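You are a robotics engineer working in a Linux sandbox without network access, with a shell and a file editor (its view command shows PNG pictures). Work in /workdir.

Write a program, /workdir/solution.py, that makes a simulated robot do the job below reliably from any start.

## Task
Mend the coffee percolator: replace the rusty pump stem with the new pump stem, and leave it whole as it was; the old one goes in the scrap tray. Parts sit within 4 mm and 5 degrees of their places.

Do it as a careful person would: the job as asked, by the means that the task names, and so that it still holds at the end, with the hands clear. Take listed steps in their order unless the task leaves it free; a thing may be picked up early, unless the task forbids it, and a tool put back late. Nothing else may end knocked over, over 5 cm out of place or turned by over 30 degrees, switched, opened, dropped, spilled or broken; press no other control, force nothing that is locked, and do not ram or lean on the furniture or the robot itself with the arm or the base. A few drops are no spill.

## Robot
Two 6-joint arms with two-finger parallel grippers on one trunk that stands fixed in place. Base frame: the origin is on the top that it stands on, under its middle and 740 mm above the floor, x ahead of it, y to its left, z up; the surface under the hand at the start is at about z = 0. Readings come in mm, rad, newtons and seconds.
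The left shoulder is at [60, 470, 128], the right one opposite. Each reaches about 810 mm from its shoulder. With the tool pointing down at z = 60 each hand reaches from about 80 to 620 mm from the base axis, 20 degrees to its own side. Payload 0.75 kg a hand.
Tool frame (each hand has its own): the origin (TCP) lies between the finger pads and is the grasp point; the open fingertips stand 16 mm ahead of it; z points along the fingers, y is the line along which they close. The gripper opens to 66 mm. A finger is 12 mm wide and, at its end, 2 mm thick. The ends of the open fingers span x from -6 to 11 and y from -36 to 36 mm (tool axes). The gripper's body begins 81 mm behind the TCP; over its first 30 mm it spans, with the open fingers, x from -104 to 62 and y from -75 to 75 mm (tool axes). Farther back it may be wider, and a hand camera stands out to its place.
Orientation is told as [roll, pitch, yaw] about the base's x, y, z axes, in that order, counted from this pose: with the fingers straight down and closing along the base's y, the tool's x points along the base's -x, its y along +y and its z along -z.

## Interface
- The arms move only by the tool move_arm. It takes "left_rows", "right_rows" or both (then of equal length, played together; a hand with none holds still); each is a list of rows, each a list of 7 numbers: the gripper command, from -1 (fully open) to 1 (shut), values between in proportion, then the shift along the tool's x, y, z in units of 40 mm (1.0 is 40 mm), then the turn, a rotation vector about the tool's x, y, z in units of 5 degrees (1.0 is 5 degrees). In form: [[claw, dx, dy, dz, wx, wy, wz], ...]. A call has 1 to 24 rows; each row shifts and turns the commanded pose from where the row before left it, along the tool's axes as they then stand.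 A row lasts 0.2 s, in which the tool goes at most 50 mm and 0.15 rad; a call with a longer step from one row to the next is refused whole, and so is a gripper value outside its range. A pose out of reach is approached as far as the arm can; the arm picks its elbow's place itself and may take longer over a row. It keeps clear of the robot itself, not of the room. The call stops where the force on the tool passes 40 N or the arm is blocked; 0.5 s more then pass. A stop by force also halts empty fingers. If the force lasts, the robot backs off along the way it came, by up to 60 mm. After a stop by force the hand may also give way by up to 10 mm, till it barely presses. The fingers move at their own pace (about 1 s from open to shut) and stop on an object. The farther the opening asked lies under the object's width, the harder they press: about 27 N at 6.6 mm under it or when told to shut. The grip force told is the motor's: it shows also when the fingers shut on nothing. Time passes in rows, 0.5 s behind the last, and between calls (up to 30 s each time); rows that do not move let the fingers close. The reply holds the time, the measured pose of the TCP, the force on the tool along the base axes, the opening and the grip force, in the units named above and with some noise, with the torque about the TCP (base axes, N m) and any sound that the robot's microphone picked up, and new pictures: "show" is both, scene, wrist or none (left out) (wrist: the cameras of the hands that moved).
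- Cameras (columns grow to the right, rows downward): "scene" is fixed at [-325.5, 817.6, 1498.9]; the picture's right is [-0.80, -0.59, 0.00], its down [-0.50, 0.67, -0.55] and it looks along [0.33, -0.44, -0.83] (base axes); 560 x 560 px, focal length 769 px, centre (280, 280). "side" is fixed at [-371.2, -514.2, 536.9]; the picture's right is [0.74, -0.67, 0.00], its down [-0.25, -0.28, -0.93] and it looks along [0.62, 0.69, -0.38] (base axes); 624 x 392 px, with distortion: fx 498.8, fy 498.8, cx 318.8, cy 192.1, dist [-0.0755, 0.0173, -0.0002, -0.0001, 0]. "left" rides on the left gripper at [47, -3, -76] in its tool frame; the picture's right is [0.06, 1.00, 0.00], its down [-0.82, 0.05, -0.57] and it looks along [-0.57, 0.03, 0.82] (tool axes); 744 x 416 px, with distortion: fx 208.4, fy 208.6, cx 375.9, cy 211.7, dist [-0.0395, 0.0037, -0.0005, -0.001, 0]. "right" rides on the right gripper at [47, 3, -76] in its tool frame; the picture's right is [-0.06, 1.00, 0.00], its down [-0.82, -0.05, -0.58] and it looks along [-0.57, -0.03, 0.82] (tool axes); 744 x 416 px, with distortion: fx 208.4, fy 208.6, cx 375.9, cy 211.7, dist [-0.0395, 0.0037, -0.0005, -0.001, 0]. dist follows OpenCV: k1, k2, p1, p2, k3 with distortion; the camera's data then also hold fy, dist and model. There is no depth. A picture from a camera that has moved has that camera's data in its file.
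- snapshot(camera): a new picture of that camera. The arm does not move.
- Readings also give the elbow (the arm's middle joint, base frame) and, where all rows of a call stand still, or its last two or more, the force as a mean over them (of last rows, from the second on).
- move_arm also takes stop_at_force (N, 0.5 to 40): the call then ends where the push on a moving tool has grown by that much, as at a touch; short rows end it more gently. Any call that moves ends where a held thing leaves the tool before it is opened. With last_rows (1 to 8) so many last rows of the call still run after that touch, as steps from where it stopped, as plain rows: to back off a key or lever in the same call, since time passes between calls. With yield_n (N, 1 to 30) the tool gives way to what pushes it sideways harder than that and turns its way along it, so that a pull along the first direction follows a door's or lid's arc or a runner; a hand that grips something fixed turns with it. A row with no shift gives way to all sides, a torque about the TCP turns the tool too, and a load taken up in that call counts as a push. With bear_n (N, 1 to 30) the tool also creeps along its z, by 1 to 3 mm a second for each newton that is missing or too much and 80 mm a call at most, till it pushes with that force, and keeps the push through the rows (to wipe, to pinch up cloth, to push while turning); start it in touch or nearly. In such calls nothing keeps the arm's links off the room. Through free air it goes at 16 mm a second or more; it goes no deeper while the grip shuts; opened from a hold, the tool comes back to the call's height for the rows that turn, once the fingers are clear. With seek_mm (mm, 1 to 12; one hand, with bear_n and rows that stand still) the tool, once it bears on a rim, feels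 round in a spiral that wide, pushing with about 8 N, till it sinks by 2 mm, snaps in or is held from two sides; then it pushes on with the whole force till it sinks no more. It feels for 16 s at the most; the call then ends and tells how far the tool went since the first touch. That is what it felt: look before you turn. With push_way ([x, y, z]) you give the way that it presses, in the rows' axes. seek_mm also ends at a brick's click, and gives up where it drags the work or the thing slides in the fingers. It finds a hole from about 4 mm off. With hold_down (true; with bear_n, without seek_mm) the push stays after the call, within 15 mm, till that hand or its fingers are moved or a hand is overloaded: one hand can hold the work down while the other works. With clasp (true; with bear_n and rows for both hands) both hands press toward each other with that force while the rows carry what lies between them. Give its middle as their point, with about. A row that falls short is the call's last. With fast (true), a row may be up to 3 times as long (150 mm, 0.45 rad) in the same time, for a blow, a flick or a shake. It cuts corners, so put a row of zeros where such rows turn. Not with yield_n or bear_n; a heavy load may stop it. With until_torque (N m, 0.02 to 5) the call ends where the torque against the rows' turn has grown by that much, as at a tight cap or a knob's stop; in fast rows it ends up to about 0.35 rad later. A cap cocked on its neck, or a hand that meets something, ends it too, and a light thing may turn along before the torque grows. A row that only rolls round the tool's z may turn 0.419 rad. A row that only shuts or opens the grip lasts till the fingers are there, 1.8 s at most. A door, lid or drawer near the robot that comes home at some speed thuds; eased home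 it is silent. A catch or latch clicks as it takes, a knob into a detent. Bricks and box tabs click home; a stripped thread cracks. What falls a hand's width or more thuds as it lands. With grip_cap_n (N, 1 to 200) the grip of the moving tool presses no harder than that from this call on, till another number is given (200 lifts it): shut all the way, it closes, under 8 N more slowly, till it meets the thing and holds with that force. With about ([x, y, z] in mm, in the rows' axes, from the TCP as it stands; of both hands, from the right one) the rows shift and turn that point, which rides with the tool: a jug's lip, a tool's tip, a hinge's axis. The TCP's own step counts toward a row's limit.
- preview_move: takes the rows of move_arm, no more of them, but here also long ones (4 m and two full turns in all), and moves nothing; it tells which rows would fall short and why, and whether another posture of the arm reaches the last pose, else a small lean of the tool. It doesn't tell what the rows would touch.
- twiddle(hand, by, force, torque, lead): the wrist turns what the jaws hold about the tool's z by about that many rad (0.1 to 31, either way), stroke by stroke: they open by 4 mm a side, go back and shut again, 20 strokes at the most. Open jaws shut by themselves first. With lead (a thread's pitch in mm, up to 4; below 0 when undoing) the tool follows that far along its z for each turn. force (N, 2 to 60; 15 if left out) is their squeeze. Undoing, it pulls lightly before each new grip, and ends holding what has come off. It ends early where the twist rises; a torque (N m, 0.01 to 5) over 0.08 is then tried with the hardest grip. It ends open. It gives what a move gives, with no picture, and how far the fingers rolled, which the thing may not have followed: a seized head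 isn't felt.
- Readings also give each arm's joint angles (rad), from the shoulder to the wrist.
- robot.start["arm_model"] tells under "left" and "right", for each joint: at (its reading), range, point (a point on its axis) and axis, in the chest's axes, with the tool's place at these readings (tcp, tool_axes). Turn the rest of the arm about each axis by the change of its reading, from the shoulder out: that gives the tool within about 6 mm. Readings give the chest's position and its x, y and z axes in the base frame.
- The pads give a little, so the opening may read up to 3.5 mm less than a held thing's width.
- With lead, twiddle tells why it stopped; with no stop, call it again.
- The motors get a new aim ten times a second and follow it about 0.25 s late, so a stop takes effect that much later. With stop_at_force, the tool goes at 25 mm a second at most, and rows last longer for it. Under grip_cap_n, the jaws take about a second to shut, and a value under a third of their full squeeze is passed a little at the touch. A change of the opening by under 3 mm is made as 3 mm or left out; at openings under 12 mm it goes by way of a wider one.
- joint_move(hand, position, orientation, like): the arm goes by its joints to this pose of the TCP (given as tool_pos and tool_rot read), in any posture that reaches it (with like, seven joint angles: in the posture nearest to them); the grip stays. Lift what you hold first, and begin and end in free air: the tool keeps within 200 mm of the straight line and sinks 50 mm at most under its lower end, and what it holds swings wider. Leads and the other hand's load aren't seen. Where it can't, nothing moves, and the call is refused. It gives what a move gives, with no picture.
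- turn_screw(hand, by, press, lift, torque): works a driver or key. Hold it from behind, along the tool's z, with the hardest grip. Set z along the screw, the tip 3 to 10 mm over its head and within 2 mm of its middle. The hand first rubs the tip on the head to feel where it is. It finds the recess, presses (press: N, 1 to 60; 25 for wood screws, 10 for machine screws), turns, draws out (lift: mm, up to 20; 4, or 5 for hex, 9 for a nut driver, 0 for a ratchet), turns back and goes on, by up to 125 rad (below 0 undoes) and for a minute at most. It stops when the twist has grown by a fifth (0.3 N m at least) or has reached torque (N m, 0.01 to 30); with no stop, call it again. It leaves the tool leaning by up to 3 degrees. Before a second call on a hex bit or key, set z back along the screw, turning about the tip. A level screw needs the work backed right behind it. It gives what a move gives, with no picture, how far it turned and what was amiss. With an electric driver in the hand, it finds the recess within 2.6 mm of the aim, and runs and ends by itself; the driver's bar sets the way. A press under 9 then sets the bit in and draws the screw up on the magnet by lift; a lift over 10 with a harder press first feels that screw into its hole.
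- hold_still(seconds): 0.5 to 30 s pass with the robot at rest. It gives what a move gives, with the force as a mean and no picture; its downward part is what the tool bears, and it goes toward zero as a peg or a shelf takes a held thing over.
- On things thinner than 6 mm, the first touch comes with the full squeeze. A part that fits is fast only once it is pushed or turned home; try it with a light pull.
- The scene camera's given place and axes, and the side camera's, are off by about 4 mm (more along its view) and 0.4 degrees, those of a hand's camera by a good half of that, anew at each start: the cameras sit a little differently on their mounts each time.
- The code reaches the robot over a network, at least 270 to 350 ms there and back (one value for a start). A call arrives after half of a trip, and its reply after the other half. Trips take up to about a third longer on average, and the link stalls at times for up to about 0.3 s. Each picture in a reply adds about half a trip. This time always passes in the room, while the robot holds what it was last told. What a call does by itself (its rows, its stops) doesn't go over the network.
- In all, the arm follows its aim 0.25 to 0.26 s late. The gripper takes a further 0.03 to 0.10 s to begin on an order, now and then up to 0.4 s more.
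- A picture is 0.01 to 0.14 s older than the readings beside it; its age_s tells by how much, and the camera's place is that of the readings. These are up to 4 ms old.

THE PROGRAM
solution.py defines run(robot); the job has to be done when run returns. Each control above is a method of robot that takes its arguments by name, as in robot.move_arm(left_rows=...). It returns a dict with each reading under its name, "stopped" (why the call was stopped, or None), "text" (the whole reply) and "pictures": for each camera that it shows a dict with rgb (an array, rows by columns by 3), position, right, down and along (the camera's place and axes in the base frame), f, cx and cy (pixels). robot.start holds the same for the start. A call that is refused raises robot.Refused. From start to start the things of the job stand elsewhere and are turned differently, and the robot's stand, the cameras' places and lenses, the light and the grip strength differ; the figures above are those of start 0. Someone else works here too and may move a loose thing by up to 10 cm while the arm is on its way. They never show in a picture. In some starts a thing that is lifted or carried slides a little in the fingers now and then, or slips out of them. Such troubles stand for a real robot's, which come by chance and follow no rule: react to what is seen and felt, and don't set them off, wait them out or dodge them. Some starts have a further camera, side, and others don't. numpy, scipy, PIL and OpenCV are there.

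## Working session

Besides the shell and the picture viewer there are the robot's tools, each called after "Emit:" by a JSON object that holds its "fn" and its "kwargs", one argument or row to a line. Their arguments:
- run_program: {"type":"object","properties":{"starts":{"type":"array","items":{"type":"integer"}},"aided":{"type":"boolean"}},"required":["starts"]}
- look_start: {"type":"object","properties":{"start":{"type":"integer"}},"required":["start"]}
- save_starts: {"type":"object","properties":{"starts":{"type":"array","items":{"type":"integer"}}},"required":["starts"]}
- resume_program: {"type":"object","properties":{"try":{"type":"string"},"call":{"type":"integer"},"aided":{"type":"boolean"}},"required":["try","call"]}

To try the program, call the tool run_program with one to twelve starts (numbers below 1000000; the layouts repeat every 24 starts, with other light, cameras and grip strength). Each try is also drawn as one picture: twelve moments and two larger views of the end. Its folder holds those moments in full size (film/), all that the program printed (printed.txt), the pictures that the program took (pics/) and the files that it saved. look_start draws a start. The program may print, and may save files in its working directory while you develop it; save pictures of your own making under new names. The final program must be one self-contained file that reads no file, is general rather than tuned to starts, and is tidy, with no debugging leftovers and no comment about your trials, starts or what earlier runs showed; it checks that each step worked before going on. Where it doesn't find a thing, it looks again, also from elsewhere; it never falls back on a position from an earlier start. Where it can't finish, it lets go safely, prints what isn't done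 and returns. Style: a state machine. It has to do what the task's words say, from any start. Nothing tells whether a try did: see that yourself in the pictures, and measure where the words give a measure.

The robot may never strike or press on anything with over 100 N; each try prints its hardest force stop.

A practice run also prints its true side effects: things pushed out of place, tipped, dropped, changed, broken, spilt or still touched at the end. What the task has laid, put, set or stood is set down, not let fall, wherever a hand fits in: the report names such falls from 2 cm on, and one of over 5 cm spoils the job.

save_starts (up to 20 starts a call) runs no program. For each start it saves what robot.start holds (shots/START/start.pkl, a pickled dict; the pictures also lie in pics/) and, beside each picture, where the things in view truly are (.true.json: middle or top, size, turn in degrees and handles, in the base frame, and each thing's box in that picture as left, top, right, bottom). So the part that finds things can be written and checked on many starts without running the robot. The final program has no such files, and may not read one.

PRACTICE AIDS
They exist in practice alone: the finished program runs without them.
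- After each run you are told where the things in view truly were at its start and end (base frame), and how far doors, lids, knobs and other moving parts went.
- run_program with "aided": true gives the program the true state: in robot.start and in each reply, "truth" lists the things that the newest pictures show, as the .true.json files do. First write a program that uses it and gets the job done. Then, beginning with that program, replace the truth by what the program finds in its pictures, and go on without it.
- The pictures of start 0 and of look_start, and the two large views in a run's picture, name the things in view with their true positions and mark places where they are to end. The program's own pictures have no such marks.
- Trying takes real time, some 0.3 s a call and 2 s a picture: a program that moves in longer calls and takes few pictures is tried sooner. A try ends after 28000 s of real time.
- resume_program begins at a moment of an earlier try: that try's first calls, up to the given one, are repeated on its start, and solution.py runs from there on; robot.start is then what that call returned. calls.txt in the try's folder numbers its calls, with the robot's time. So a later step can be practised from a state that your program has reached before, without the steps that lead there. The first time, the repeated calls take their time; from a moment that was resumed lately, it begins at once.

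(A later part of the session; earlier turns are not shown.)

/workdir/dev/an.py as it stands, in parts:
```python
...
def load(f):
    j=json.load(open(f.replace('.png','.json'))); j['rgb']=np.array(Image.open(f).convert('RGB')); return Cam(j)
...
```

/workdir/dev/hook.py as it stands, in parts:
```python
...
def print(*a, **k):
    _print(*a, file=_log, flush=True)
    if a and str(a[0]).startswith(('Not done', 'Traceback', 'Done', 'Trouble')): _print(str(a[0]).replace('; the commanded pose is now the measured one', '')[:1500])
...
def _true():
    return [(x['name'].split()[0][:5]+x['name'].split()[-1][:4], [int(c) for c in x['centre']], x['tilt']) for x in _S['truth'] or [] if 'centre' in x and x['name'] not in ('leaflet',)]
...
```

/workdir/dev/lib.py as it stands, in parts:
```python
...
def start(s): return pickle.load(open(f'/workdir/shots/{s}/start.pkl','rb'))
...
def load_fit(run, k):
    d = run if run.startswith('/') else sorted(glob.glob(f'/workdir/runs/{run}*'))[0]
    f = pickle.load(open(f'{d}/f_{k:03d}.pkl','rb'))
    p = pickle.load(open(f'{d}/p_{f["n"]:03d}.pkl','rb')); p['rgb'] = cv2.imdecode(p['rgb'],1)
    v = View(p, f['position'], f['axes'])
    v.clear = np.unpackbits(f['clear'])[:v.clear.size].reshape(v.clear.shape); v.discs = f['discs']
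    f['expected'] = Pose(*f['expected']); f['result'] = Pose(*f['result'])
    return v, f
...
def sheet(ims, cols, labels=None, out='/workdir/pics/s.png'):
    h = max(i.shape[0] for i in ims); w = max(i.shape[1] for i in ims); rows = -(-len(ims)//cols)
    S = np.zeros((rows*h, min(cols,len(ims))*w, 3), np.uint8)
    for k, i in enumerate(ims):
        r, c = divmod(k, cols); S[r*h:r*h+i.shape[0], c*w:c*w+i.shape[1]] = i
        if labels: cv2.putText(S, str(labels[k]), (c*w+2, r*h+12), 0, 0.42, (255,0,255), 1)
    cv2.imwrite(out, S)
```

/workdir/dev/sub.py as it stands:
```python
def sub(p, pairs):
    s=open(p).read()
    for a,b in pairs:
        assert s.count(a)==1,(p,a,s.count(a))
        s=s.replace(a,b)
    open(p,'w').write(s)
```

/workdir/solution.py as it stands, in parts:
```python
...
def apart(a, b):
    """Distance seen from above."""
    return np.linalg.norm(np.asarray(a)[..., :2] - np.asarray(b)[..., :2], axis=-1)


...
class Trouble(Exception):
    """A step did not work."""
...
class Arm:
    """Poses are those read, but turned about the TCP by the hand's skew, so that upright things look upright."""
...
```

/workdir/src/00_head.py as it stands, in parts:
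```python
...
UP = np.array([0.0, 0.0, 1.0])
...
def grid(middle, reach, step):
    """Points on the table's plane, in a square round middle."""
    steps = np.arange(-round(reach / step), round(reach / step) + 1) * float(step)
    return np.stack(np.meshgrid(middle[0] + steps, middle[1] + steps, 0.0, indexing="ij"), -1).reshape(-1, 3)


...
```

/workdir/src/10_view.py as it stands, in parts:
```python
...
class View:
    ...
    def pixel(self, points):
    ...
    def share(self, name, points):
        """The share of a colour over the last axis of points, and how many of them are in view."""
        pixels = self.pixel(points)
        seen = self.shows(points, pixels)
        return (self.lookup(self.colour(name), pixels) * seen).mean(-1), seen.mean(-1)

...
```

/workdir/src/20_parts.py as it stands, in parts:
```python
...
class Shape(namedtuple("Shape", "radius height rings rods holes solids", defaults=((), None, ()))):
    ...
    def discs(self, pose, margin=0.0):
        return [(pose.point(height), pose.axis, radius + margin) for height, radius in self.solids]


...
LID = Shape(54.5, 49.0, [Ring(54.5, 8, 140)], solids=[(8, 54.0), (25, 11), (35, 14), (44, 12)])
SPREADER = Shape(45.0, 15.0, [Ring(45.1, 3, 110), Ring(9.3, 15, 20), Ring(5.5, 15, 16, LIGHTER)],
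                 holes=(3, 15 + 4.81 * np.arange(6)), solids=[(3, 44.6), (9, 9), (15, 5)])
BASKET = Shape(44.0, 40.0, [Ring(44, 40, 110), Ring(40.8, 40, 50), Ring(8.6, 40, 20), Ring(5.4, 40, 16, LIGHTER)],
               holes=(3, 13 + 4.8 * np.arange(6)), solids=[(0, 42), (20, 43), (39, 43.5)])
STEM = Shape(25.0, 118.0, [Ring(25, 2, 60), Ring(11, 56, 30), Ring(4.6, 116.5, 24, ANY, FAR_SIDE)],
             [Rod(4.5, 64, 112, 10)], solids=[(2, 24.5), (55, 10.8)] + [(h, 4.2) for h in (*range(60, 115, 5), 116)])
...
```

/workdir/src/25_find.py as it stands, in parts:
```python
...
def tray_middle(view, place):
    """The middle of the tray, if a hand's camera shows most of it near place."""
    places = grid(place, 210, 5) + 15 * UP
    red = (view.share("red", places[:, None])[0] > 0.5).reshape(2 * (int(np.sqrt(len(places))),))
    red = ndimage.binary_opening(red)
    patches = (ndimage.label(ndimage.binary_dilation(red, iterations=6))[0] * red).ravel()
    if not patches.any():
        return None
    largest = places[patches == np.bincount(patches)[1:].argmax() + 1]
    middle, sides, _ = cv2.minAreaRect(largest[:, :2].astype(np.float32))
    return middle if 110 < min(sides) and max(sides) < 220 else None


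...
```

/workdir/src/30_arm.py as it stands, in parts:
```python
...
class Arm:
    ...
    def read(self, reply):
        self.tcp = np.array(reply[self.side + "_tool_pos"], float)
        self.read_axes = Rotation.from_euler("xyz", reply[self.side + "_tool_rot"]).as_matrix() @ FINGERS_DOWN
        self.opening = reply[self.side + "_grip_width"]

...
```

```bash
cd /workdir && grep -n -B16 -A12 "Trouble at FIT" runs/013_start23/log.txt | cut -c1-250; grep -h "Trouble" runs/01[0-3]*/log.txt | cut -c1-110 | sort | uniq -c | sort -rn | head -40
```

```text
311-  c225 t385.0 r n1 tcp [178.  -53.7 167.9] lag [ 1.2 -0.9 -0.6] F [1.3 5.3 3.3] w 28.0 rot [-0.3 -0.1  0. ] skew [-2.6 -0.4]
312-  c226 t386.0 r n1 tcp [177.7 -53.4 165.4] lag [ 0.5 -0.   0.3] F [0.5 4.2 4. ] w 28.0 rot [-0.1 -0.2  0.1] skew [-2.6 -0.4]
313-  c227 t387.1 r n1 tcp [177.7 -53.9 164.4] lag [-0.2  0.4  0.6] F [0.3 3.3 3.1] w 28.0 rot [-0.1 -0.2  0.1] skew [-2.6 -0.4]
314-  c228 t388.1 r n1 tcp [179.1 -54.1 162.9] lag [ 0.6  0.7 -0.6] F [0.4 2.7 3.9] w 28.0 rot [-0.2 -0.3 -0. ] skew [-2.6 -0.4]
315-  c229 t389.1 r n1 tcp [178.9 -55.  161.8] lag [ 1.2  0.  -1.7] F [1.6 6.2 2.8] w 28.0 rot [-0.4 -0.2 -0. ] skew [-2.6 -0.4]
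316-  c230 t390.1 r n1 tcp [178.6 -55.2 161.3] lag [ 1.4 -1.  -2.2] F [-0.1  1.4  1.3] w 28.0 rot [-0.4 -0.2 -0. ] skew [-2.6 -0.4]
317-  c231 t391.1 r n1 tcp [178.3 -55.1 161.3] lag [ 1.4 -1.9 -2.2] F [-1.5 -7.7 -3.5] w 28.0 rot [-0.5 -0.2  0.1] skew [-2.6 -0.4]
318-   !! move_arm ['stopped in row 4 (right hand):']
319-  c232 t392.8 r n9 tcp [178.3 -54.6 160.5] lag [0. 0. 0.] F [ -2.6 -10.   -3.4] w 28.0 rot [0. 0. 0.] skew [-2.6 -0.4]
320-   #078 pic64 LID r4 g1 sup 0.98 n 96 h 0 foot [178.9 -53.2 122.9] d [0.1 0.4 0. ] lean [-0.5 -1.1]
321-touch lid 6.3
322-   !! move_arm ['stopped in row 5 (right hand):']
323-  c234 t395.8 r n9 tcp [178.2 -54.9 158.8] lag [0. 0. 0.] F [ -2.1 -10.2  -4.1] w 28.0 rot [0. 0. 0.] skew [-2.6 -0.4]
324-   #079 pic65 LID r4 g1 sup 0.99 n 99 h 0 foot [179.2 -52.4 121.5] d [ 0.3  1.  -0. ] lean [-1.1 -3.1]
325-touch lid 4.9
326-   TRUE [('percopot', [178, -62, 63], 0), ('pumpstem', [177, -55, 63], 0), ('coffebask', [176, -55, 80], 0), ('coffespre', [176, -55, 108], 0), ('percolid', [176, -55, 146], 3), ('rustystem', [185, 189, 63], 0), ('scraptray', [183, 198, 15], 0)]
327:Trouble at FIT: the lid rests on something
328->> RECOVER lid right tilt 10 spot [ 290. -420.    0.]
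329-  c236 t398.3 r n2 tcp [178.5 -54.3 159.2] lag [0.3 0.6 0.4] F [-2.7 -9.4 -4.4] w 28.0 rot [ 0.1 -0.   0. ] skew [-2.6 -0.4]
330-  c237 t399.7 r n3 tcp [178.9 -53.6 191.6] lag [ 0.7  1.3 -6.2] F [-0.5 -2.2 -7.2] w 28.0 rot [-0.9  0.3 -0.3] skew [-2.6 -0.4]
331-   #080 pic66 LID r4 g1 sup 1.00 n 100 h 0 foot [179.6 -52.1 154.7] d [0.3 1.1 0. ] lean [-0.7 -1.7]
332-   TRUE [('percopot', [178, -62, 63], 0), ('pumpstem', [177, -55, 63], 0), ('coffebask', [176, -55, 80], 0), ('coffespre', [176, -55, 108], 0), ('percolid', [176, -54, 179], 2), ('rustystem', [185, 189, 63], 0), ('scraptray', [183, 198, 15], 0)]
333->> FIT lid right tilt 10 spot [ 290. -420.    0.]
334-  c239 t402.0 r n1 tcp [178.3 -53.6 198.5] lag [-0.2  0.   0.8] F [ -3.  -11.7  -6.6] w 28.0 rot [-0.3 -0.1 -0.4] skew [-2.6 -0.4]
335-  c240 t403.8 r n5 tcp [131.7 -38.5 198.1] lag [-0.8  1.7  0.4] F [ -1.7 -12.1  -6.1] w 28.0 rot [-0.3  0.  -0.2] skew [-2.6 -0.4]
336-   #081 pic67 LID r4 g1 sup 1.00 n 99 h 0 foot [132.  -38.3 160.7] d [0.3 1.2 0.2] lean [-0.3  0.5]
337-   #082 pic67 POT r25 g1 sup 1.00 n 81 h 0 foot [179.6 -51.2  -1.4] d [0.9 2.2 0. ] lean [-0. -0.]
338-  c242 t408.0 r n10 tcp [224.2 -66.  191.3] lag [-0.4  1.1 -6.4] F [ 0.4  2.2 -1.7] w 28.0 rot [-1.3  0.3 -0.4] skew [-2.6 -0.4]
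339-   #083 pic68 LID r4 g1 sup 0.98 n 98 h 0 foot [224.2 -66.3 153.9] d [0.3 1.2 0.1] lean [0.5 1.4]
     44 Trouble at SEARCH: the right arm fell short
     35 Trouble at SCRAP: the scrap tray is not where it was
     13 Trouble at SEARCH: the left arm fell short
      4 Trouble at FIT: the pot is not where it was
      2 Trouble at TAKE: the right arm stopped in row 6 (right hand): the held thing left the tool; the commanded pose
      1 Trouble at TAKE: the spreader is not where it was
      1 Trouble at TAKE: the right arm stopped in row 8 (right hand): the held thing left the tool; the commanded pose
      1 Trouble at TAKE: the basket is not where it was
      1 Trouble at SEARCH: the left arm stopped in row 5 (left hand): the held thing left the tool; the commanded pose
      1 Trouble at FIT: the spreader did not find the stem
      1 Trouble at FIT: the right arm stopped in row 12 (right hand): the held thing left the tool; the commanded pose
      1 Trouble at FIT: the lid rests on something
      1 Trouble at FIT: the left arm stopped in row 1 (left hand): the held thing left the tool; the commanded pose is
```

```bash
cd /workdir && cat > dev/t3.py <<'E'
exec(open('/workdir/dev/lib.py').read())
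ims=[]
for run,k,pl in [('013_start14',39,(353,164)),('013_start18',34,(141,244))]:
    v,f=load_fit(run,k)
    v.discs=STEM.discs(f['result'],2.0)
    im=(v.rgb**0.7*255).astype(np.uint8)[...,::-1].copy()
    places = grid(pl, 210, 5) + 15 * UP
    red = (v.share("red", places[:, None])[0]).reshape(85,85)
    print(tray_middle(v,pl))
    ims+= [im, cv2.resize((np.dstack([red]*3)*255).astype(np.uint8),None,fx=4,fy=4,interpolation=0)]
sheet(ims,2)
E
python3 dev/t3.py
```

```text
None
None
```

View /workdir/pics/s.png

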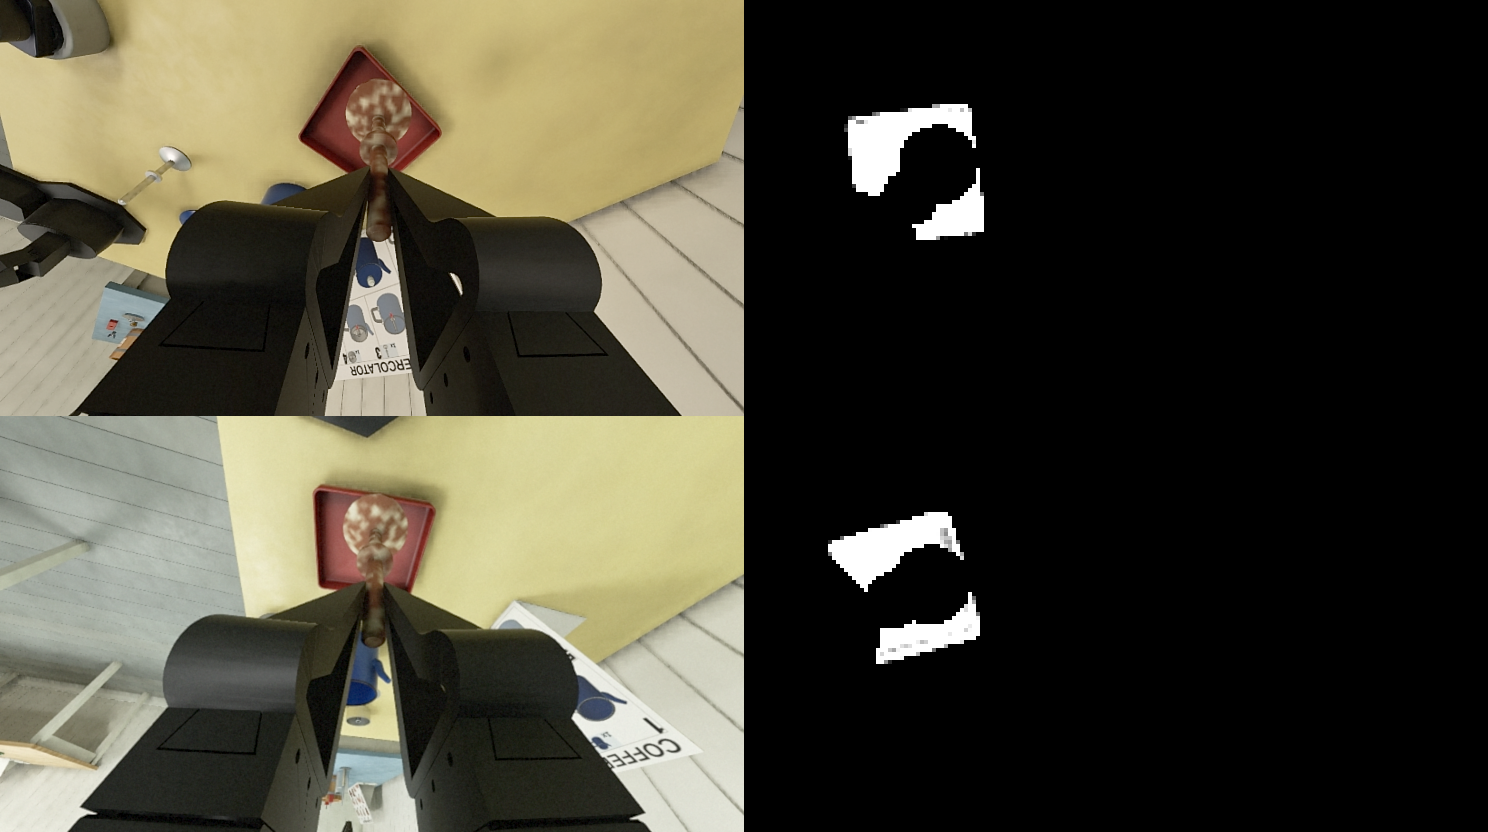

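```bash
cd /workdir && cat > /tmp/e.py <<'E'
exec(open('/workdir/dev/sub.py').read())
sub('/workdir/src/25_find.py', [('''    red = ndimage.binary_opening(red)
    patches = (ndimage.label(ndimage.binary_dilation(red, iterations=6))[0] * red).ravel()
    if not patches.any():
        return None
    largest = places[patches == np.bincount(patches)[1:].argmax() + 1]
    middle, sides, _ = cv2.minAreaRect(largest[:, :2].astype(np.float32))
    return middle if 110 < min(sides) and max(sides) < 220 else None
''','''    red = places[ndimage.binary_opening(red).ravel()]
    if len(red) < 100:
        return None
    patch = red[apart(red, np.median(red, 0)) < 170]
    middle, sides, _ = cv2.minAreaRect(patch[:, :2].astype(np.float32))
    return middle if 110 < min(sides) and max(sides) < 220 else None
''')])
E
python3 /tmp/e.py; python3 dev/t3.py
cat > dev/drop.py <<'E'

# deliberate drops, for testing
_D = dict(n=0, rng=None)
_play2 = Arm.play
def _dropping(self, rows, **k):
    if _D['rng'] is None: _D['rng'] = np.random.default_rng(int(abs(self.robot.start['left_tool_pos'][0] * 1000 + self.robot.start['right_tool_pos'][1] * 77 + DROP_SEED)))
    fr = _sys._getframe(1); names = []
    while fr: names.append(fr.f_code.co_name); job = fr.f_locals.get('self') if fr.f_code.co_name == 'run' and 'self' in fr.f_locals else locals().get('job'); fr = fr.f_back
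    if self.loaded and not k and len(rows) >= 5 and 'travel' in names and _D['n'] < DROP_MAX and job.part.name in DROP_PARTS and _D['rng'].random() < DROP_P:
        _D['n'] += 1
        n = int(_D['rng'].integers(1, min(len(rows) - 1, 21)))
        rows = [list(r) for r in rows[:n + 3]]
        for r in rows[n:]: r[0] = 1 - 2 * (self.opening + 10) / 66
        o = self.robot.move_arm(**{self.side + '_rows': rows}, show='none'); self.read(o); self.aim = (self.tcp, self.read_axes)
        o = self.robot.hold_still(seconds=1.5)
        o = self.robot.snapshot(camera='scene')
        print('DROP', job.part.name, 'row', n, 'tcp', self.tcp, [t for t in _true()])
        raise Trouble('dropped on purpose')
    return _play2(self, rows, **k)
Arm.play = _dropping
E
cat > dev/build.sh <<'E'
#!/bin/bash
# build.sh [final | drop P MAX SEED PARTS]
cd /workdir; cat src/*.py > solution.py; [ "$1" = final ] || cat dev/hook.py >> solution.py
if [ "$1" = drop ]; then echo "DROP_P, DROP_MAX, DROP_SEED, DROP_PARTS = $2, $3, $4, '${5:-lid spreader basket rusty stem new stem}'" >> solution.py; cat dev/drop.py >> solution.py; fi
python3 -m py_compile solution.py && wc -l solution.py
E
dev/build.sh drop 0.45 5 0
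```

```text
(359.1612854003906, 166.31744384765625)
(144.58489990234375, 233.95281982421875)
1366 solution.py
```

Emit:
{"fn": "run_program", "kwargs": {
  "starts": [24,25,26,27,28,29,30,31,32,33,34,35],
  "aided": true
}}

```text
start 24: the program ran to its end; ended at 552 s after 313 calls; force stops 0; side effects: none; picture: runs/014_start24/film.png
truly, at the start (base frame, mm): percolator pot middle [225.0, -14.0, 63.0], turned -22.0 degrees; pump stem middle [336.0, -171.0, 59.0], turned 172.0 degrees; percolator lid middle [218.0, -11.0, 143.0], turned -22.0 degrees; perc scrap top [129.0, 211.0, 4.0], turned -89.0 degrees; leaflet middle [515.0, 109.0, 133.0], turned -93.0 degrees; scrap tray middle [129.0, 211.0, 15.0], turned -89.0 degrees
truly, at the end (base frame, mm): percolator pot middle [225.0, -14.0, 63.0], turned -22.0 degrees; pump stem middle [397.0, -282.0, 15.0], turned -145.0 degrees; coffee basket middle [218.0, -10.0, 80.0], turned -61.0 degrees; coffee spreader middle [218.0, -11.0, 108.0], turned -24.0 degrees; percolator lid middle [219.0, -11.0, 143.0], turned 8.0 degrees; rusty pump stem middle [219.0, -10.0, 63.0], turned -28.0 degrees; scrap tray middle [129.0, 211.0, 15.0], turned -89.0 degrees
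Trouble at PARK: dropped on purpose
Trouble at PARK: dropped on purpose
Trouble at FIT: dropped on purpose
Trouble at TAKE: the new stem is not where it was
Trouble at FIT: dropped on purpose
Trouble at FIT: dropped on purpose
Done: the percolator is mended.

start 25: the program ran to its end; ended at 449 s after 222 calls; force stops 0; side effects: perc stem old was dropped, not set down; picture: runs/014_start25/film.png
truly, at the start (base frame, mm): percolator pot middle [142.0, -75.0, 63.0], turned -81.0 degrees; pump stem middle [347.0, -188.0, 59.0], turned 172.0 degrees; percolator lid middle [141.0, -67.0, 143.0], turned -81.0 degrees; perc scrap top [161.0, 190.0, 4.0], turned -92.0 degrees; scrap tray middle [161.0, 190.0, 15.0], turned -92.0 degrees; leaflet middle [586.0, 97.0, 133.0], turned -100.0 degrees
truly, at the end (base frame, mm): percolator pot middle [142.0, -76.0, 63.0], turned -81.0 degrees; pump stem middle [140.0, -67.0, 63.0], turned -151.0 degrees; coffee basket middle [325.0, -230.0, 43.0], turned -150.0 degrees; coffee spreader middle [280.0, -363.0, 14.0], turned -137.0 degrees; percolator lid middle [229.0, -291.0, 25.0], turned -114.0 degrees; rusty pump stem middle [140.0, 117.0, 35.0], turned -153.0 degrees; perc scrap top [161.0, 189.0, 4.0], turned -92.0 degrees; scrap tray middle [161.0, 189.0, 15.0], turned -92.0 degrees
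Trouble at PARK: dropped on purpose
Trouble at SCRAP: dropped on purpose
Trouble at FIT: dropped on purpose
Not done: the basket is not in its place; the spreader is not in its place; the lid is not in its place

start 26: the program ran to its end; ended at 781 s after 377 calls; force stops 0; side effects: none; picture: runs/014_start26/film.png
truly, at the start (base frame, mm): percolator pot middle [290.0, 9.0, 63.0], turned -130.0 degrees; pump stem middle [284.0, -158.0, 59.0], turned 2.0 degrees; percolator lid middle [295.0, 16.0, 143.0], turned -130.0 degrees; perc scrap top [371.0, 236.0, 4.0], turned -76.0 degrees; scrap tray middle [371.0, 236.0, 15.0], turned -76.0 degrees; leaflet middle [650.0, -19.0, 133.0], turned -107.0 degrees
truly, at the end (base frame, mm): percolator pot middle [290.0, 9.0, 63.0], turned -130.0 degrees; pump stem middle [313.0, -152.0, 15.0], turned 5.0 degrees; coffee basket middle [295.0, 16.0, 80.0], turned -131.0 degrees; coffee spreader middle [211.0, 74.0, 8.0], turned 154.0 degrees; percolator lid middle [220.0, 153.0, 25.0], turned -137.0 degrees; rusty pump stem middle [296.0, 16.0, 63.0], turned -134.0 degrees; perc scrap top [371.0, 236.0, 4.0], turned -76.0 degrees; scrap tray middle [371.0, 236.0, 15.0], turned -76.0 degrees
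Trouble at PARK: dropped on purpose
Trouble at PARK: dropped on purpose
Trouble at FIT: dropped on purpose
Trouble at TAKE: the left arm stopped in row 8 (left hand): the held thing left the tool
Trouble at FIT: the basket did not find the stem
Trouble at FIT: dropped on purpose
Trouble at TAKE: the spreader is not where it was
Trouble at TAKE: the spreader is not where it was
Trouble at TAKE: the spreader is not where it was
Trouble at TAKE: the spreader is not where it was
Trouble at TAKE: the spreader is not where it was
Not done: the spreader is not in its place; the lid is not in its place

start 27: the program ran to its end; ended at 319 s after 137 calls; force stops 0; side effects: none; picture: runs/014_start27/film.png
truly, at the start (base frame, mm): percolator pot middle [176.0, -33.0, 63.0], turned -100.0 degrees; pump stem middle [363.0, -29.0, 59.0], turned 134.0 degrees; percolator lid middle [178.0, -25.0, 143.0], turned -100.0 degrees; perc scrap top [237.0, 257.0, 4.0], turned -113.0 degrees; scrap tray middle [237.0, 257.0, 15.0], turned -113.0 degrees; leaflet middle [592.0, 45.0, 133.0], turned -107.0 degrees
truly, at the end (base frame, mm): percolator pot middle [176.0, -33.0, 63.0], turned -100.0 degrees; pump stem middle [363.0, -29.0, 59.0], turned 134.0 degrees; coffee basket middle [246.0, -203.0, 30.0], turned 145.0 degrees; coffee spreader middle [354.0, -180.0, 8.0], turned -133.0 degrees; percolator lid middle [243.0, -262.0, 25.0], turned -123.0 degrees; rusty pump stem middle [177.0, -27.0, 63.0], turned -100.0 degrees; perc scrap top [237.0, 257.0, 4.0], turned -113.0 degrees; scrap tray middle [237.0, 257.0, 15.0], turned -113.0 degrees
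Trouble at PARK: dropped on purpose
Not done: the rusty stem is not in the scrap tray; the new stem is not in its place; the basket is not in its place; the spreader is not in its place; the lid is not in its place

start 28: the program ran to its end; ended at 317 s after 138 calls; force stops 0; side effects: none; picture: runs/014_start28/film.png
truly, at the start (base frame, mm): percolator pot middle [157.0, 3.0, 63.0], turned -87.0 degrees; pump stem middle [302.0, -144.0, 59.0], turned -168.0 degrees; percolator lid middle [156.0, 11.0, 143.0], turned -87.0 degrees; perc scrap top [212.0, 247.0, 4.0], turned -88.0 degrees; scrap tray middle [212.0, 247.0, 15.0], turned -88.0 degrees; leaflet middle [628.0, 128.0, 133.0], turned -73.0 degrees
truly, at the end (base frame, mm): percolator pot middle [157.0, 3.0, 63.0], turned -87.0 degrees; pump stem middle [302.0, -144.0, 59.0], turned -168.0 degrees; coffee basket middle [472.0, 211.0, 43.0], turned -164.0 degrees; coffee spreader middle [400.0, 154.0, 8.0], turned -51.0 degrees; percolator lid middle [349.0, 16.0, 25.0], turned -66.0 degrees; rusty pump stem middle [156.0, 13.0, 63.0], turned -87.0 degrees; perc scrap top [212.0, 249.0, 4.0], turned -88.0 degrees; scrap tray middle [212.0, 249.0, 15.0], turned -88.0 degrees
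Trouble at PARK: dropped on purpose
Trouble at PARK: dropped on purpose
Not done: the rusty stem is not in the scrap tray; the new stem is not in its place; the basket is not in its place; the spreader is not in its place; the lid is not in its place

start 29: the program ran to its end; ended at 531 s after 219 calls; force stops 0; side effects: perc stem old was dropped, not set down; picture: runs/014_start29/film.png
truly, at the start (base frame, mm): percolator pot middle [173.0, -4.0, 63.0], turned -157.0 degrees; pump stem middle [195.0, -265.0, 59.0], turned -178.0 degrees; percolator lid middle [180.0, 0.0, 143.0], turned -157.0 degrees; perc scrap top [94.0, 231.0, 4.0], turned -99.0 degrees; leaflet middle [461.0, 59.0, 133.0], turned -99.0 degrees; scrap tray middle [94.0, 231.0, 15.0], turned -99.0 degrees
truly, at the end (base frame, mm): percolator pot middle [173.0, -3.0, 63.0], turned -157.0 degrees; pump stem middle [195.0, -265.0, 59.0], turned -178.0 degrees; coffee basket middle [421.0, 386.0, 20.0], turned -90.0 degrees; coffee spreader middle [303.0, 444.0, 8.0], turned -90.0 degrees; percolator lid middle [292.0, 293.0, 25.0], turned -119.0 degrees; rusty pump stem middle [257.0, 113.0, 15.0], turned -45.0 degrees; perc scrap top [94.0, 231.0, 4.0], turned -99.0 degrees; scrap tray middle [94.0, 231.0, 15.0], turned -99.0 degrees
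Trouble at PARK: dropped on purpose
Trouble at TAKE: the pot is not where it was
Trouble at SCRAP: dropped on purpose
Not done: the rusty stem is not in the scrap tray; the new stem is not in its place; the basket is not in its place; the spreader is not in its place; the lid is not in its place

start 30: the program ran to its end; ended at 329 s after 151 calls; force stops 0; side effects: perc stem old was dropped, not set down; picture: runs/014_start30/film.png
truly, at the start (base frame, mm): percolator pot middle [289.0, -121.0, 63.0], turned -80.0 degrees; pump stem middle [142.0, -46.0, 59.0], turned 29.0 degrees; percolator lid middle [288.0, -113.0, 143.0], turned -80.0 degrees; perc scrap top [288.0, 205.0, 4.0], turned -99.0 degrees; leaflet middle [532.0, 110.0, 133.0], turned -91.0 degrees; scrap tray middle [288.0, 205.0, 15.0], turned -99.0 degrees
truly, at the end (base frame, mm): percolator pot middle [289.0, -121.0, 63.0], turned -80.0 degrees; pump stem middle [142.0, -46.0, 59.0], turned 29.0 degrees; coffee basket middle [52.0, -274.0, 20.0], turned -60.0 degrees; coffee spreader middle [418.0, -310.0, 8.0], turned -116.0 degrees; percolator lid middle [279.0, -359.0, 25.0], turned -111.0 degrees; rusty pump stem middle [215.0, -100.0, 15.0], turned 130.0 degrees; perc scrap top [288.0, 205.0, 4.0], turned -99.0 degrees; scrap tray middle [288.0, 205.0, 15.0], turned -99.0 degrees
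Trouble at PARK: dropped on purpose
Trouble at PARK: dropped on purpose
Trouble at TAKE: the rusty stem is not where it was
Not done: the rusty stem is not in the scrap tray; the new stem is not in its place; the basket is not in its place; the spreader is not in its place; the lid is not in its place

start 31: the program ran to its end; ended at 323 s after 133 calls; force stops 0; side effects: none; picture: runs/014_start31/film.png
truly, at the start (base frame, mm): percolator pot middle [158.0, 189.0, 63.0], turned -43.0 degrees; pump stem middle [233.0, 14.0, 59.0], turned -30.0 degrees; percolator lid middle [152.0, 195.0, 143.0], turned -43.0 degrees; perc scrap top [287.0, 425.0, 4.0], turned -110.0 degrees; scrap tray middle [287.0, 425.0, 15.0], turned -110.0 degrees; leaflet middle [420.0, 44.0, 133.0], turned -92.0 degrees
truly, at the end (base frame, mm): percolator pot middle [158.0, 190.0, 63.0], turned -43.0 degrees; pump stem middle [233.0, 14.0, 59.0], turned -30.0 degrees; coffee basket middle [235.0, 255.0, 51.0], turned -25.0 degrees; coffee spreader middle [328.0, 617.0, 8.0], turned 62.0 degrees; percolator lid middle [264.0, 278.0, 25.0], turned -20.0 degrees; rusty pump stem middle [151.0, 197.0, 63.0], turned -45.0 degrees; perc scrap top [287.0, 425.0, 4.0], turned -110.0 degrees; scrap tray middle [287.0, 425.0, 15.0], turned -110.0 degrees
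Trouble at PARK: dropped on purpose
Trouble at PARK: the left arm stopped in row 8 (left hand): the held thing left the tool
Trouble at TAKE: the basket is not where it was
Not done: the rusty stem is not in the scrap tray; the new stem is not in its place; the basket is not in its place; the spreader is not in its place; the lid is not in its place

start 32: the program ran to its end; ended at 549 s after 315 calls; force stops 0; side effects: none; picture: runs/014_start32/film.png
truly, at the start (base frame, mm): percolator pot middle [208.0, -118.0, 63.0], turned -142.0 degrees; pump stem middle [380.0, -94.0, 59.0], turned -78.0 degrees; percolator lid middle [214.0, -113.0, 143.0], turned -142.0 degrees; perc scrap top [278.0, 246.0, 4.0], turned -66.0 degrees; scrap tray middle [278.0, 246.0, 15.0], turned -66.0 degrees
truly, at the end (base frame, mm): percolator pot middle [208.0, -118.0, 63.0], turned -142.0 degrees; percolator lid middle [213.0, -114.0, 143.0], turned 14.0 degrees; rusty pump stem middle [289.0, 252.0, 63.0], turned -98.0 degrees; perc scrap top [278.0, 246.0, 4.0], turned -66.0 degrees; scrap tray middle [278.0, 246.0, 15.0], turned -66.0 degrees
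Trouble at PARK: dropped on purpose
Trouble at PARK: dropped on purpose
Trouble at FIT: dropped on purpose
Trouble at FIT: dropped on purpose
Trouble at TAKE: the lid is not where it was
Done: the percolator is mended.

start 33: the program ran to its end; ended at 312 s after 151 calls; force stops 0; side effects: perc stem old was dropped, not set down; picture: runs/014_start33/film.png
truly, at the start (base frame, mm): percolator pot middle [214.0, 109.0, 63.0], turned 52.0 degrees; pump stem middle [13.0, 186.0, 59.0], turned 93.0 degrees; percolator lid middle [209.0, 102.0, 143.0], turned 52.0 degrees; perc scrap top [89.0, -206.0, 4.0], turned 97.0 degrees
truly, at the end (base frame, mm): percolator pot middle [214.0, 109.0, 63.0], turned 52.0 degrees; pump stem middle [13.0, 186.0, 59.0], turned 93.0 degrees; coffee basket middle [197.0, 616.0, 20.0], turned 144.0 degrees; coffee spreader middle [299.0, 472.0, 8.0], turned 121.0 degrees; percolator lid middle [261.0, 340.0, 25.0], turned 88.0 degrees; rusty pump stem middle [210.0, 94.0, 68.0], turned 47.0 degrees; perc scrap top [89.0, -206.0, 4.0], turned 97.0 degrees
Trouble at PARK: dropped on purpose
Trouble at PARK: dropped on purpose
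Trouble at TAKE: the rusty stem is not where it was
Trouble at TAKE: the rusty stem is not where it was
Trouble at TAKE: the rusty stem is not where it was
Not done: the rusty stem is not in the scrap tray; the new stem is not in its place; the basket is not in its place; the spreader is not in its place; the lid is not in its place

start 34: the program ran to its end; ended at 334 s after 161 calls; force stops 0; side effects: none; picture: runs/014_start34/film.png
truly, at the start (base frame, mm): percolator pot middle [190.0, 54.0, 63.0], turned -106.0 degrees; pump stem middle [339.0, -138.0, 59.0], turned 131.0 degrees; percolator lid middle [192.0, 62.0, 143.0], turned -106.0 degrees; perc scrap top [288.0, 339.0, 4.0], turned -74.0 degrees; scrap tray middle [288.0, 339.0, 15.0], turned -74.0 degrees; leaflet middle [557.0, 192.0, 133.0], turned -96.0 degrees
truly, at the end (base frame, mm): percolator pot middle [190.0, 55.0, 63.0], turned -106.0 degrees; pump stem middle [339.0, -138.0, 59.0], turned 131.0 degrees; coffee basket middle [191.0, 63.0, 80.0], turned -106.0 degrees; coffee spreader middle [191.0, 71.0, 130.0], turned -104.0 degrees; percolator lid middle [99.0, 230.0, 24.0], turned 23.0 degrees; perc scrap top [288.0, 339.0, 4.0], turned -74.0 degrees; scrap tray middle [288.0, 339.0, 15.0], turned -74.0 degrees; leaflet middle [557.0, 192.0, 133.0], turned -96.0 degrees
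Trouble at PARK: dropped on purpose
Trouble at TAKE: the lid is not where it was
Trouble at PARK: dropped on purpose
Trouble at TAKE: the pot is not where it was
Not done: the rusty stem is not in the scrap tray; the new stem is not in its place; the basket is not in its place; the spreader is not in its place; the lid is not in its place

start 35: the program ran to its end; ended at 408 s after 193 calls; force stops 0; side effects: perc stem old was dropped, not set down; picture: runs/014_start35/film.png
truly, at the start (base frame, mm): percolator pot middle [297.0, -96.0, 63.0], turned -111.0 degrees; pump stem middle [93.0, -59.0, 59.0], turned 10.0 degrees; percolator lid middle [300.0, -88.0, 143.0], turned -111.0 degrees; perc scrap top [157.0, 212.0, 4.0], turned -103.0 degrees; scrap tray middle [157.0, 212.0, 15.0], turned -103.0 degrees; leaflet middle [594.0, -112.0, 133.0], turned -79.0 degrees
truly, at the end (base frame, mm): percolator pot middle [297.0, -96.0, 63.0], turned -111.0 degrees; pump stem middle [93.0, -59.0, 59.0], turned 10.0 degrees; coffee basket middle [387.0, -308.0, 20.0], turned -148.0 degrees; coffee spreader middle [122.0, -234.0, 8.0], turned -96.0 degrees; percolator lid middle [252.0, -325.0, 25.0], turned -131.0 degrees; rusty pump stem middle [43.0, 266.0, 21.0], turned -127.0 degrees; perc scrap top [157.0, 212.0, 4.0], turned -103.0 degrees; scrap tray middle [157.0, 212.0, 15.0], turned -103.0 degrees
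Trouble at PARK: dropped on purpose
Trouble at PARK: dropped on purpose
Trouble at SCRAP: dropped on purpose
Trouble at TAKE: the rusty stem is not where it was
Trouble at TAKE: the rusty stem is not where it was
Not done: the rusty stem is not in the scrap tray; the new stem is not in its place; the basket is not in its place; the spreader is not in its place; the lid is not in its place
```

```bash
cd /workdir && cat > dev/drops.py <<'E'
import sys,glob,re,ast
key={'lid':'percolid','spreader':'coffespre','basket':'coffebask','rusty stem':'rustystem','new stem':'pumpstem'}
for d in sorted(glob.glob(f'/workdir/runs/{sys.argv[1]}_*')):
    L=open(d+'/log.txt').read().split('\n')
    for i,l in enumerate(L):
        m=re.match(r'DROP (.*) row (\d+) tcp (\[.*?\])',l)
        if not m and not (l.startswith('Trouble') and 'left the tool' in l): continue
        name=m.group(1) if m else next(k for k in key if k in [x for x in L[:i] if x.startswith('>>')][-1])
        rest=None; pot=None; seen=0; nxt=[]
        for x in L[i+1:]:
            if x.startswith('DROP'): break
            if x.startswith('>>'):
                nxt.append(x.split()[1][:2])
                if x.split()[1] in('PARK','FIT','SCRAP','FINISH'): break
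            if x.startswith('   TRUE') and len(nxt)<=2 or x.startswith('   TRUE') and rest is None:
                T={a:(b,c) for a,b,c in ast.literal_eval(x[8:])}
                rest=T.get(key[name],rest); pot=T.get('percopot',pot)
        print(d[-2:], name.ljust(10), m.group(3) if m else 'REAL', 'rest',rest,'pot',pot and pot[0][:2], 'n',len(nxt), nxt[-1])
E
python3 dev/drops.py 014
```

```text
24 lid        [ 162.  -169.6  195.6] rest ([187, -330, 25], 0) pot [225, -14] n 5 PA
24 spreader   [ 120.4 -219.6   89.7] rest ([124, -230, 8], 0) pot [225, -14] n 4 PA
24 new stem   [273.9 -93.7 254. ] rest ([397, -282, 15], 100) pot [225, -14] n 13 FI
24 basket     [ 265.7 -149.4  199. ] rest ([269, -186, 20], 0) pot [225, -14] n 4 FI
24 basket     [ 240.9 -100.6  200.6] rest ([244, -158, 20], 0) pot [225, -14] n 4 FI
25 spreader   [ 298.1 -419.8  180.5] rest ([280, -363, 14], 9) pot [142, -76] n 4 PA
25 rusty stem [160.8 194.1 253.7] rest ([140, 117, 35], 84) pot [142, -76] n 4 FI
25 basket     [ 288.8 -209.7  197.1] rest ([325, -230, 43], 88) pot [142, -76] n 28 FI
26 lid        [175.6 197.5 196.9] rest ([220, 153, 25], 0) pot [290, 9] n 4 PA
26 spreader   [239.3  94.  177.5] rest ([295, 17, 108], 0) pot [290, 9] n 14 PA
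26 new stem   [300.2  17.4 257.8] rest ([313, -152, 15], 100) pot [290, 9] n 12 FI
26 basket     REAL rest ([304, 416, 20], 0) pot [290, 9] n 4 FI
26 spreader   [296.8  20.  185. ] rest ([211, 74, 8], 175) pot [290, 9] n 34 FI
27 basket     [ 238.7 -177.5  197.8] rest ([246, -203, 30], 166) pot [176, -33] n 26 FI
28 lid        [390.2 113.5 197.2] rest ([349, 16, 25], 0) pot [157, 3] n 4 PA
28 basket     [217.8 174.7 199.8] rest ([472, 211, 43], 88) pot [157, 3] n 27 FI
29 basket     [240.2 107.8 193.9] rest ([198, 36, 145], 0) pot [173, -3] n 24 PA
29 rusty stem [133.4 164.3 253. ] rest ([257, 113, 15], 100) pot [173, -3] n 20 FI
30 basket     [ 120.2 -239.9  131.6] rest ([52, -274, 20], 180) pot [289, -121] n 4 PA
30 rusty stem [181.6  43.9 163.1] rest ([215, -100, 15], 100) pot [289, -121] n 23 FI
31 lid        [313.9 312.6 197.1] rest ([264, 277, 25], 0) pot [158, 190] n 4 PA
31 basket     REAL rest ([235, 255, 51], 41) pot [158, 190] n 28 FI
32 lid        [ 261.9 -279.7  199.3] rest ([331, -459, 25], 0) pot [208, -118] n 5 PA
32 spreader   [ 261.9 -192.7  177.1] rest ([217, -118, 130], 4) pot [208, -118] n 4 PA
32 spreader   [ 290.2 -241.   181.4] rest ([336, -297, 8], 0) pot [208, -118] n 4 FI
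32 lid        [ 211.  -120.   195.5] rest ([290, -496, 25], 0) pot [208, -118] n 7 FI
33 basket     [261.5 599.9 153.5] rest ([197, 616, 20], 0) pot [214, 109] n 4 PA
33 rusty stem [217.8   2.9 247.7] rest ([210, 94, 68], 17) pot [214, 109] n 24 FI
34 lid        [221.2 178.2 196.9] rest ([99, 230, 24], 139) pot [190, 55] n 9 PA
34 spreader   [213.2 152.1 180.1] rest ([191, 71, 130], 4) pot [190, 55] n 31 FI
35 spreader   [ 229.1 -150.4  176.2] rest ([293, -96, 131], 5) pot [297, -96] n 4 PA
35 rusty stem [159.7  11.8 231.3] rest ([203, -24, 59], 0) pot [297, -96] n 4 SC
35 rusty stem [165.2 194.3 204.9] rest ([43, 266, 21], 107) pot [297, -96] n 23 FI
```

```bash
cd /workdir && cat > dev/t4.py <<'E'
exec(open('/workdir/dev/lib.py').read())
f=pickle.load(open(sorted(glob.glob('/workdir/runs/014_start28/f_*.pkl'))[-3],'rb'))
for t in f['truth']: print(t)
E
python3 dev/t4.py; grep -n -A22 "^DROP basket" runs/014_start28/log.txt | cut -c1-200 | grep -v TRUE; ls runs/014_start28/pics | tail -5
```

```text
{'name': 'percolator pot', 'centre': [157.0, 3.0, 63.0], 'size': [199.0, 116.0, 125.0], 'yaw': -87.0, 'tilt': 0, 'foot_top_z': [0.0, 125.0]}
{'name': 'pump stem', 'centre': [302.0, -144.0, 59.0], 'size': [50.0, 50.0, 118.0], 'yaw': -168.0, 'tilt': 0, 'foot_top_z': [0.0, 118.0]}
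{'name': 'coffee basket', 'centre': [472.0, 211.0, 43.0], 'size': [88.0, 88.0, 40.0], 'yaw': -164.0, 'tilt': 88, 'foot_top_z': [-2.0, 89.0]}
{'name': 'coffee spreader', 'centre': [400.0, 154.0, 8.0], 'size': [90.0, 90.0, 15.0], 'yaw': -51.0, 'tilt': 0, 'foot_top_z': [0.0, 15.0]}
{'name': 'percolator lid', 'centre': [349.0, 16.0, 25.0], 'size': [109.0, 109.0, 49.0], 'yaw': -66.0, 'tilt': 0, 'foot_top_z': [0.0, 49.0]}
{'name': 'rusty pump stem', 'centre': [156.0, 13.0, 63.0], 'size': [50.0, 50.0, 118.0], 'yaw': -87.0, 'tilt': 0, 'foot_top_z': [4.0, 122.0]}
{'name': 'perc scrap', 'top': [212.0, 249.0, 4.0], 'size': [144.0, 154.0], 'yaw': -88.0}
{'name': 'leaflet', 'centre': [628.0, 128.0, 133.0], 'size': [420.0, 193.0, 265.0], 'yaw': -73.0, 'tilt': 0, 'foot_top_z': [0.0, 265.0]}
{'name': 'scrap tray', 'centre': [212.0, 249.0, 15.0], 'size': [150.0, 160.0, 30.0], 'yaw': -88.0, 'tilt': 0, 'foot_top_z': [0.0, 30.0]}
94:DROP basket row 4 tcp [217.8 174.7 199.8] [('percopot', [157, 3, 63], 0), ('pumpstem', [302, -144, 59], 0), ('coffebask', [472, 211, 43], 88), ('coffespre', [400, 154, 8], 0), ('percolid', [349, 16
96-Trouble at PARK: dropped on purpose
97->> RECOVER basket left tilt 10 spot [310. 430.   0.]
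98-  c70 t128.6 l n2 tcp [217.5 175.4 199.7] lag [-0.3  0.7 -0.1] F [ 1.8 -3.  -0.6] w 0.0 rot [-0.  -0.   0.2] skew [ 2.4 -1.8]
99-  c71 t130.3 l n2 tcp [217.8 175.6 199.8] lag [0.  0.9 0. ] F [ 0.4 -3.7 -0.4] w 32.0 rot [-0.  -0.   0.2] skew [ 2.4 -1.8]
100-  c72 t131.5 l n1 tcp [217.8 177.5 206.2] lag [ 0.   2.8 -3.8] F [ 0.  -0.1 -4.9] w 32.0 rot [0.6 0.2 0.1] skew [ 2.4 -1.8]
102->> SEARCH basket left tilt 10 spot [310. 430.   0.]
103-  c73 t133.2 l n4 tcp [201.8 220.5 261.8] lag [2.  0.6 1.8] F [ 3.5 -8.1  3.8] w 66.0 rot [-0.4 -0.5  0.4] skew [ 2.2 -1.4]
104-   #026 pic26 BASKET r130 g1 sup 0.60 n 117 h 1 foot [317.7  63.   26. ] d [ 100.5 -112.6   21.9] lean [-1.8  2.1]
106->> SEARCH basket left tilt 10 spot [310. 430.   0.]
107-  c75 t138.4 l n10 tcp [287.2 475.2 314.5] lag [-2.8  5.  -3.5] F [-4.2 -0.2 -8.1] w 66.0 rot [-1.   0.3  0.1] skew [ 2.4 -1.8]
108-  c76 t141.1 r n9 tcp [ 568.8 -572.9  253. ] lag [-2.5  0.8 -7. ] F [-16.9   4.4  -9.3] w 66.0 rot [1.4 0.6 0.2] skew [0. 0.]
109-   #027 pic27 BASKET r130 g1 sup 0.29 n 57 h 13 foot [ 548.  -698.8    6.7] d [ -85.5 -115.8    6.7] lean [-6.4 -5.5]
111->> SEARCH basket left tilt 10 spot [310. 430.   0.]
112-  c78 t146.0 r n9 tcp [ 292.1 -471.1  315.4] lag [ 2.1 -1.3 -2.6] F [6.2 0.1 4.9] w 66.0 rot [ 1.4  0.1 -0.4] skew [0. 0.]
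113-  c83 t153.8 r n12 tcp [ 525.  -144.   258.7] lag [ 0.5 -2.1 -1.3] F [-15.8 -10.3  -9.4] w 66.0 rot [ 0.5  0.3 -0.4] skew [0. 0.]
114-   #028 pic32 BASKET r130 g1 sup 0.42 n 79 h 1 foot [613.7  31.5  -7.8] d [ 11.7 114.5  -7.8] lean [ -3.1 -17.1]
116->> SEARCH basket left tilt 10 spot [310. 430.   0.]
163_right.png
167_left.json
167_left.png
169_left.json
169_left.png
```

```bash
cd /workdir && cat > dev/fallen.py <<'E'
exec(open('/workdir/dev/lib.py').read())
NAMES={'percolator lid':LID,'coffee spreader':SPREADER,'coffee basket':BASKET,'rusty pump stem':STEM,'pump stem':STEM}
def fallen_cases(pattern):
    """(run, fit number, name, truth, distance) for hand pictures that show a part that is not upright"""
    out=[]
    for d in sorted(glob.glob(f'/workdir/runs/{pattern}')):
        done=set()
        for ff in sorted(glob.glob(d+'/f_*.pkl')):
            f=pickle.load(open(ff,'rb'))
            if f['n'] in done or not f['truth']: continue
            done.add(f['n'])
            for t in f['truth']:
                if t['name'] in NAMES and (t['tilt']>7 and t['centre'][2]<140 or 122<t['centre'][2]<147 and t['name'][:6]=='coffee' and f['slack'][0]>30):
                    c=(np.array(t['centre'])-f['position'])@f['axes'].T
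                    if c[2]>0 and abs(c[0]/c[2])<1.1 and -0.95<c[1]/c[2]<0.1:
                        out.append((d,int(ff[-7:-4]),t['name'],t,np.linalg.norm(c),np.hypot(c[0]/c[2],c[1]/c[2]+0.4)))
    return out
if __name__=='__main__':
    C=fallen_cases('01[34]*'); best={}
    for c in C:
        key=(c[0],c[2],c[3]['tilt']//10)
        if key not in best or c[4]*(1+c[5]*.5)<best[key][4]*(1+best[key][5]*.5): best[key]=c
    ims=[];lab=[]
    for c in best.values():
        v,f=load_fit(c[0],c[1]); p=v.pixel(np.array(c[3]['centre'])).astype(int); r=int(208*100/c[4])
        im=np.pad((v.rgb**0.8*255).astype(np.uint8)[...,::-1],((200,200),(200,200),(0,0)))[p[1]+200-r:p[1]+200+r,p[0]+200-r:p[0]+200+r]
        ims.append(cv2.resize(im,(250,250),interpolation=cv2.INTER_CUBIC)); lab.append(f"{c[0][-2:]} #{c[1]} t{c[3]['tilt']} d{c[4]:.0f}")
    sheet(ims,6,lab); print(len(C),len(ims))
E
python3 dev/fallen.py
```

```text
180 20
```

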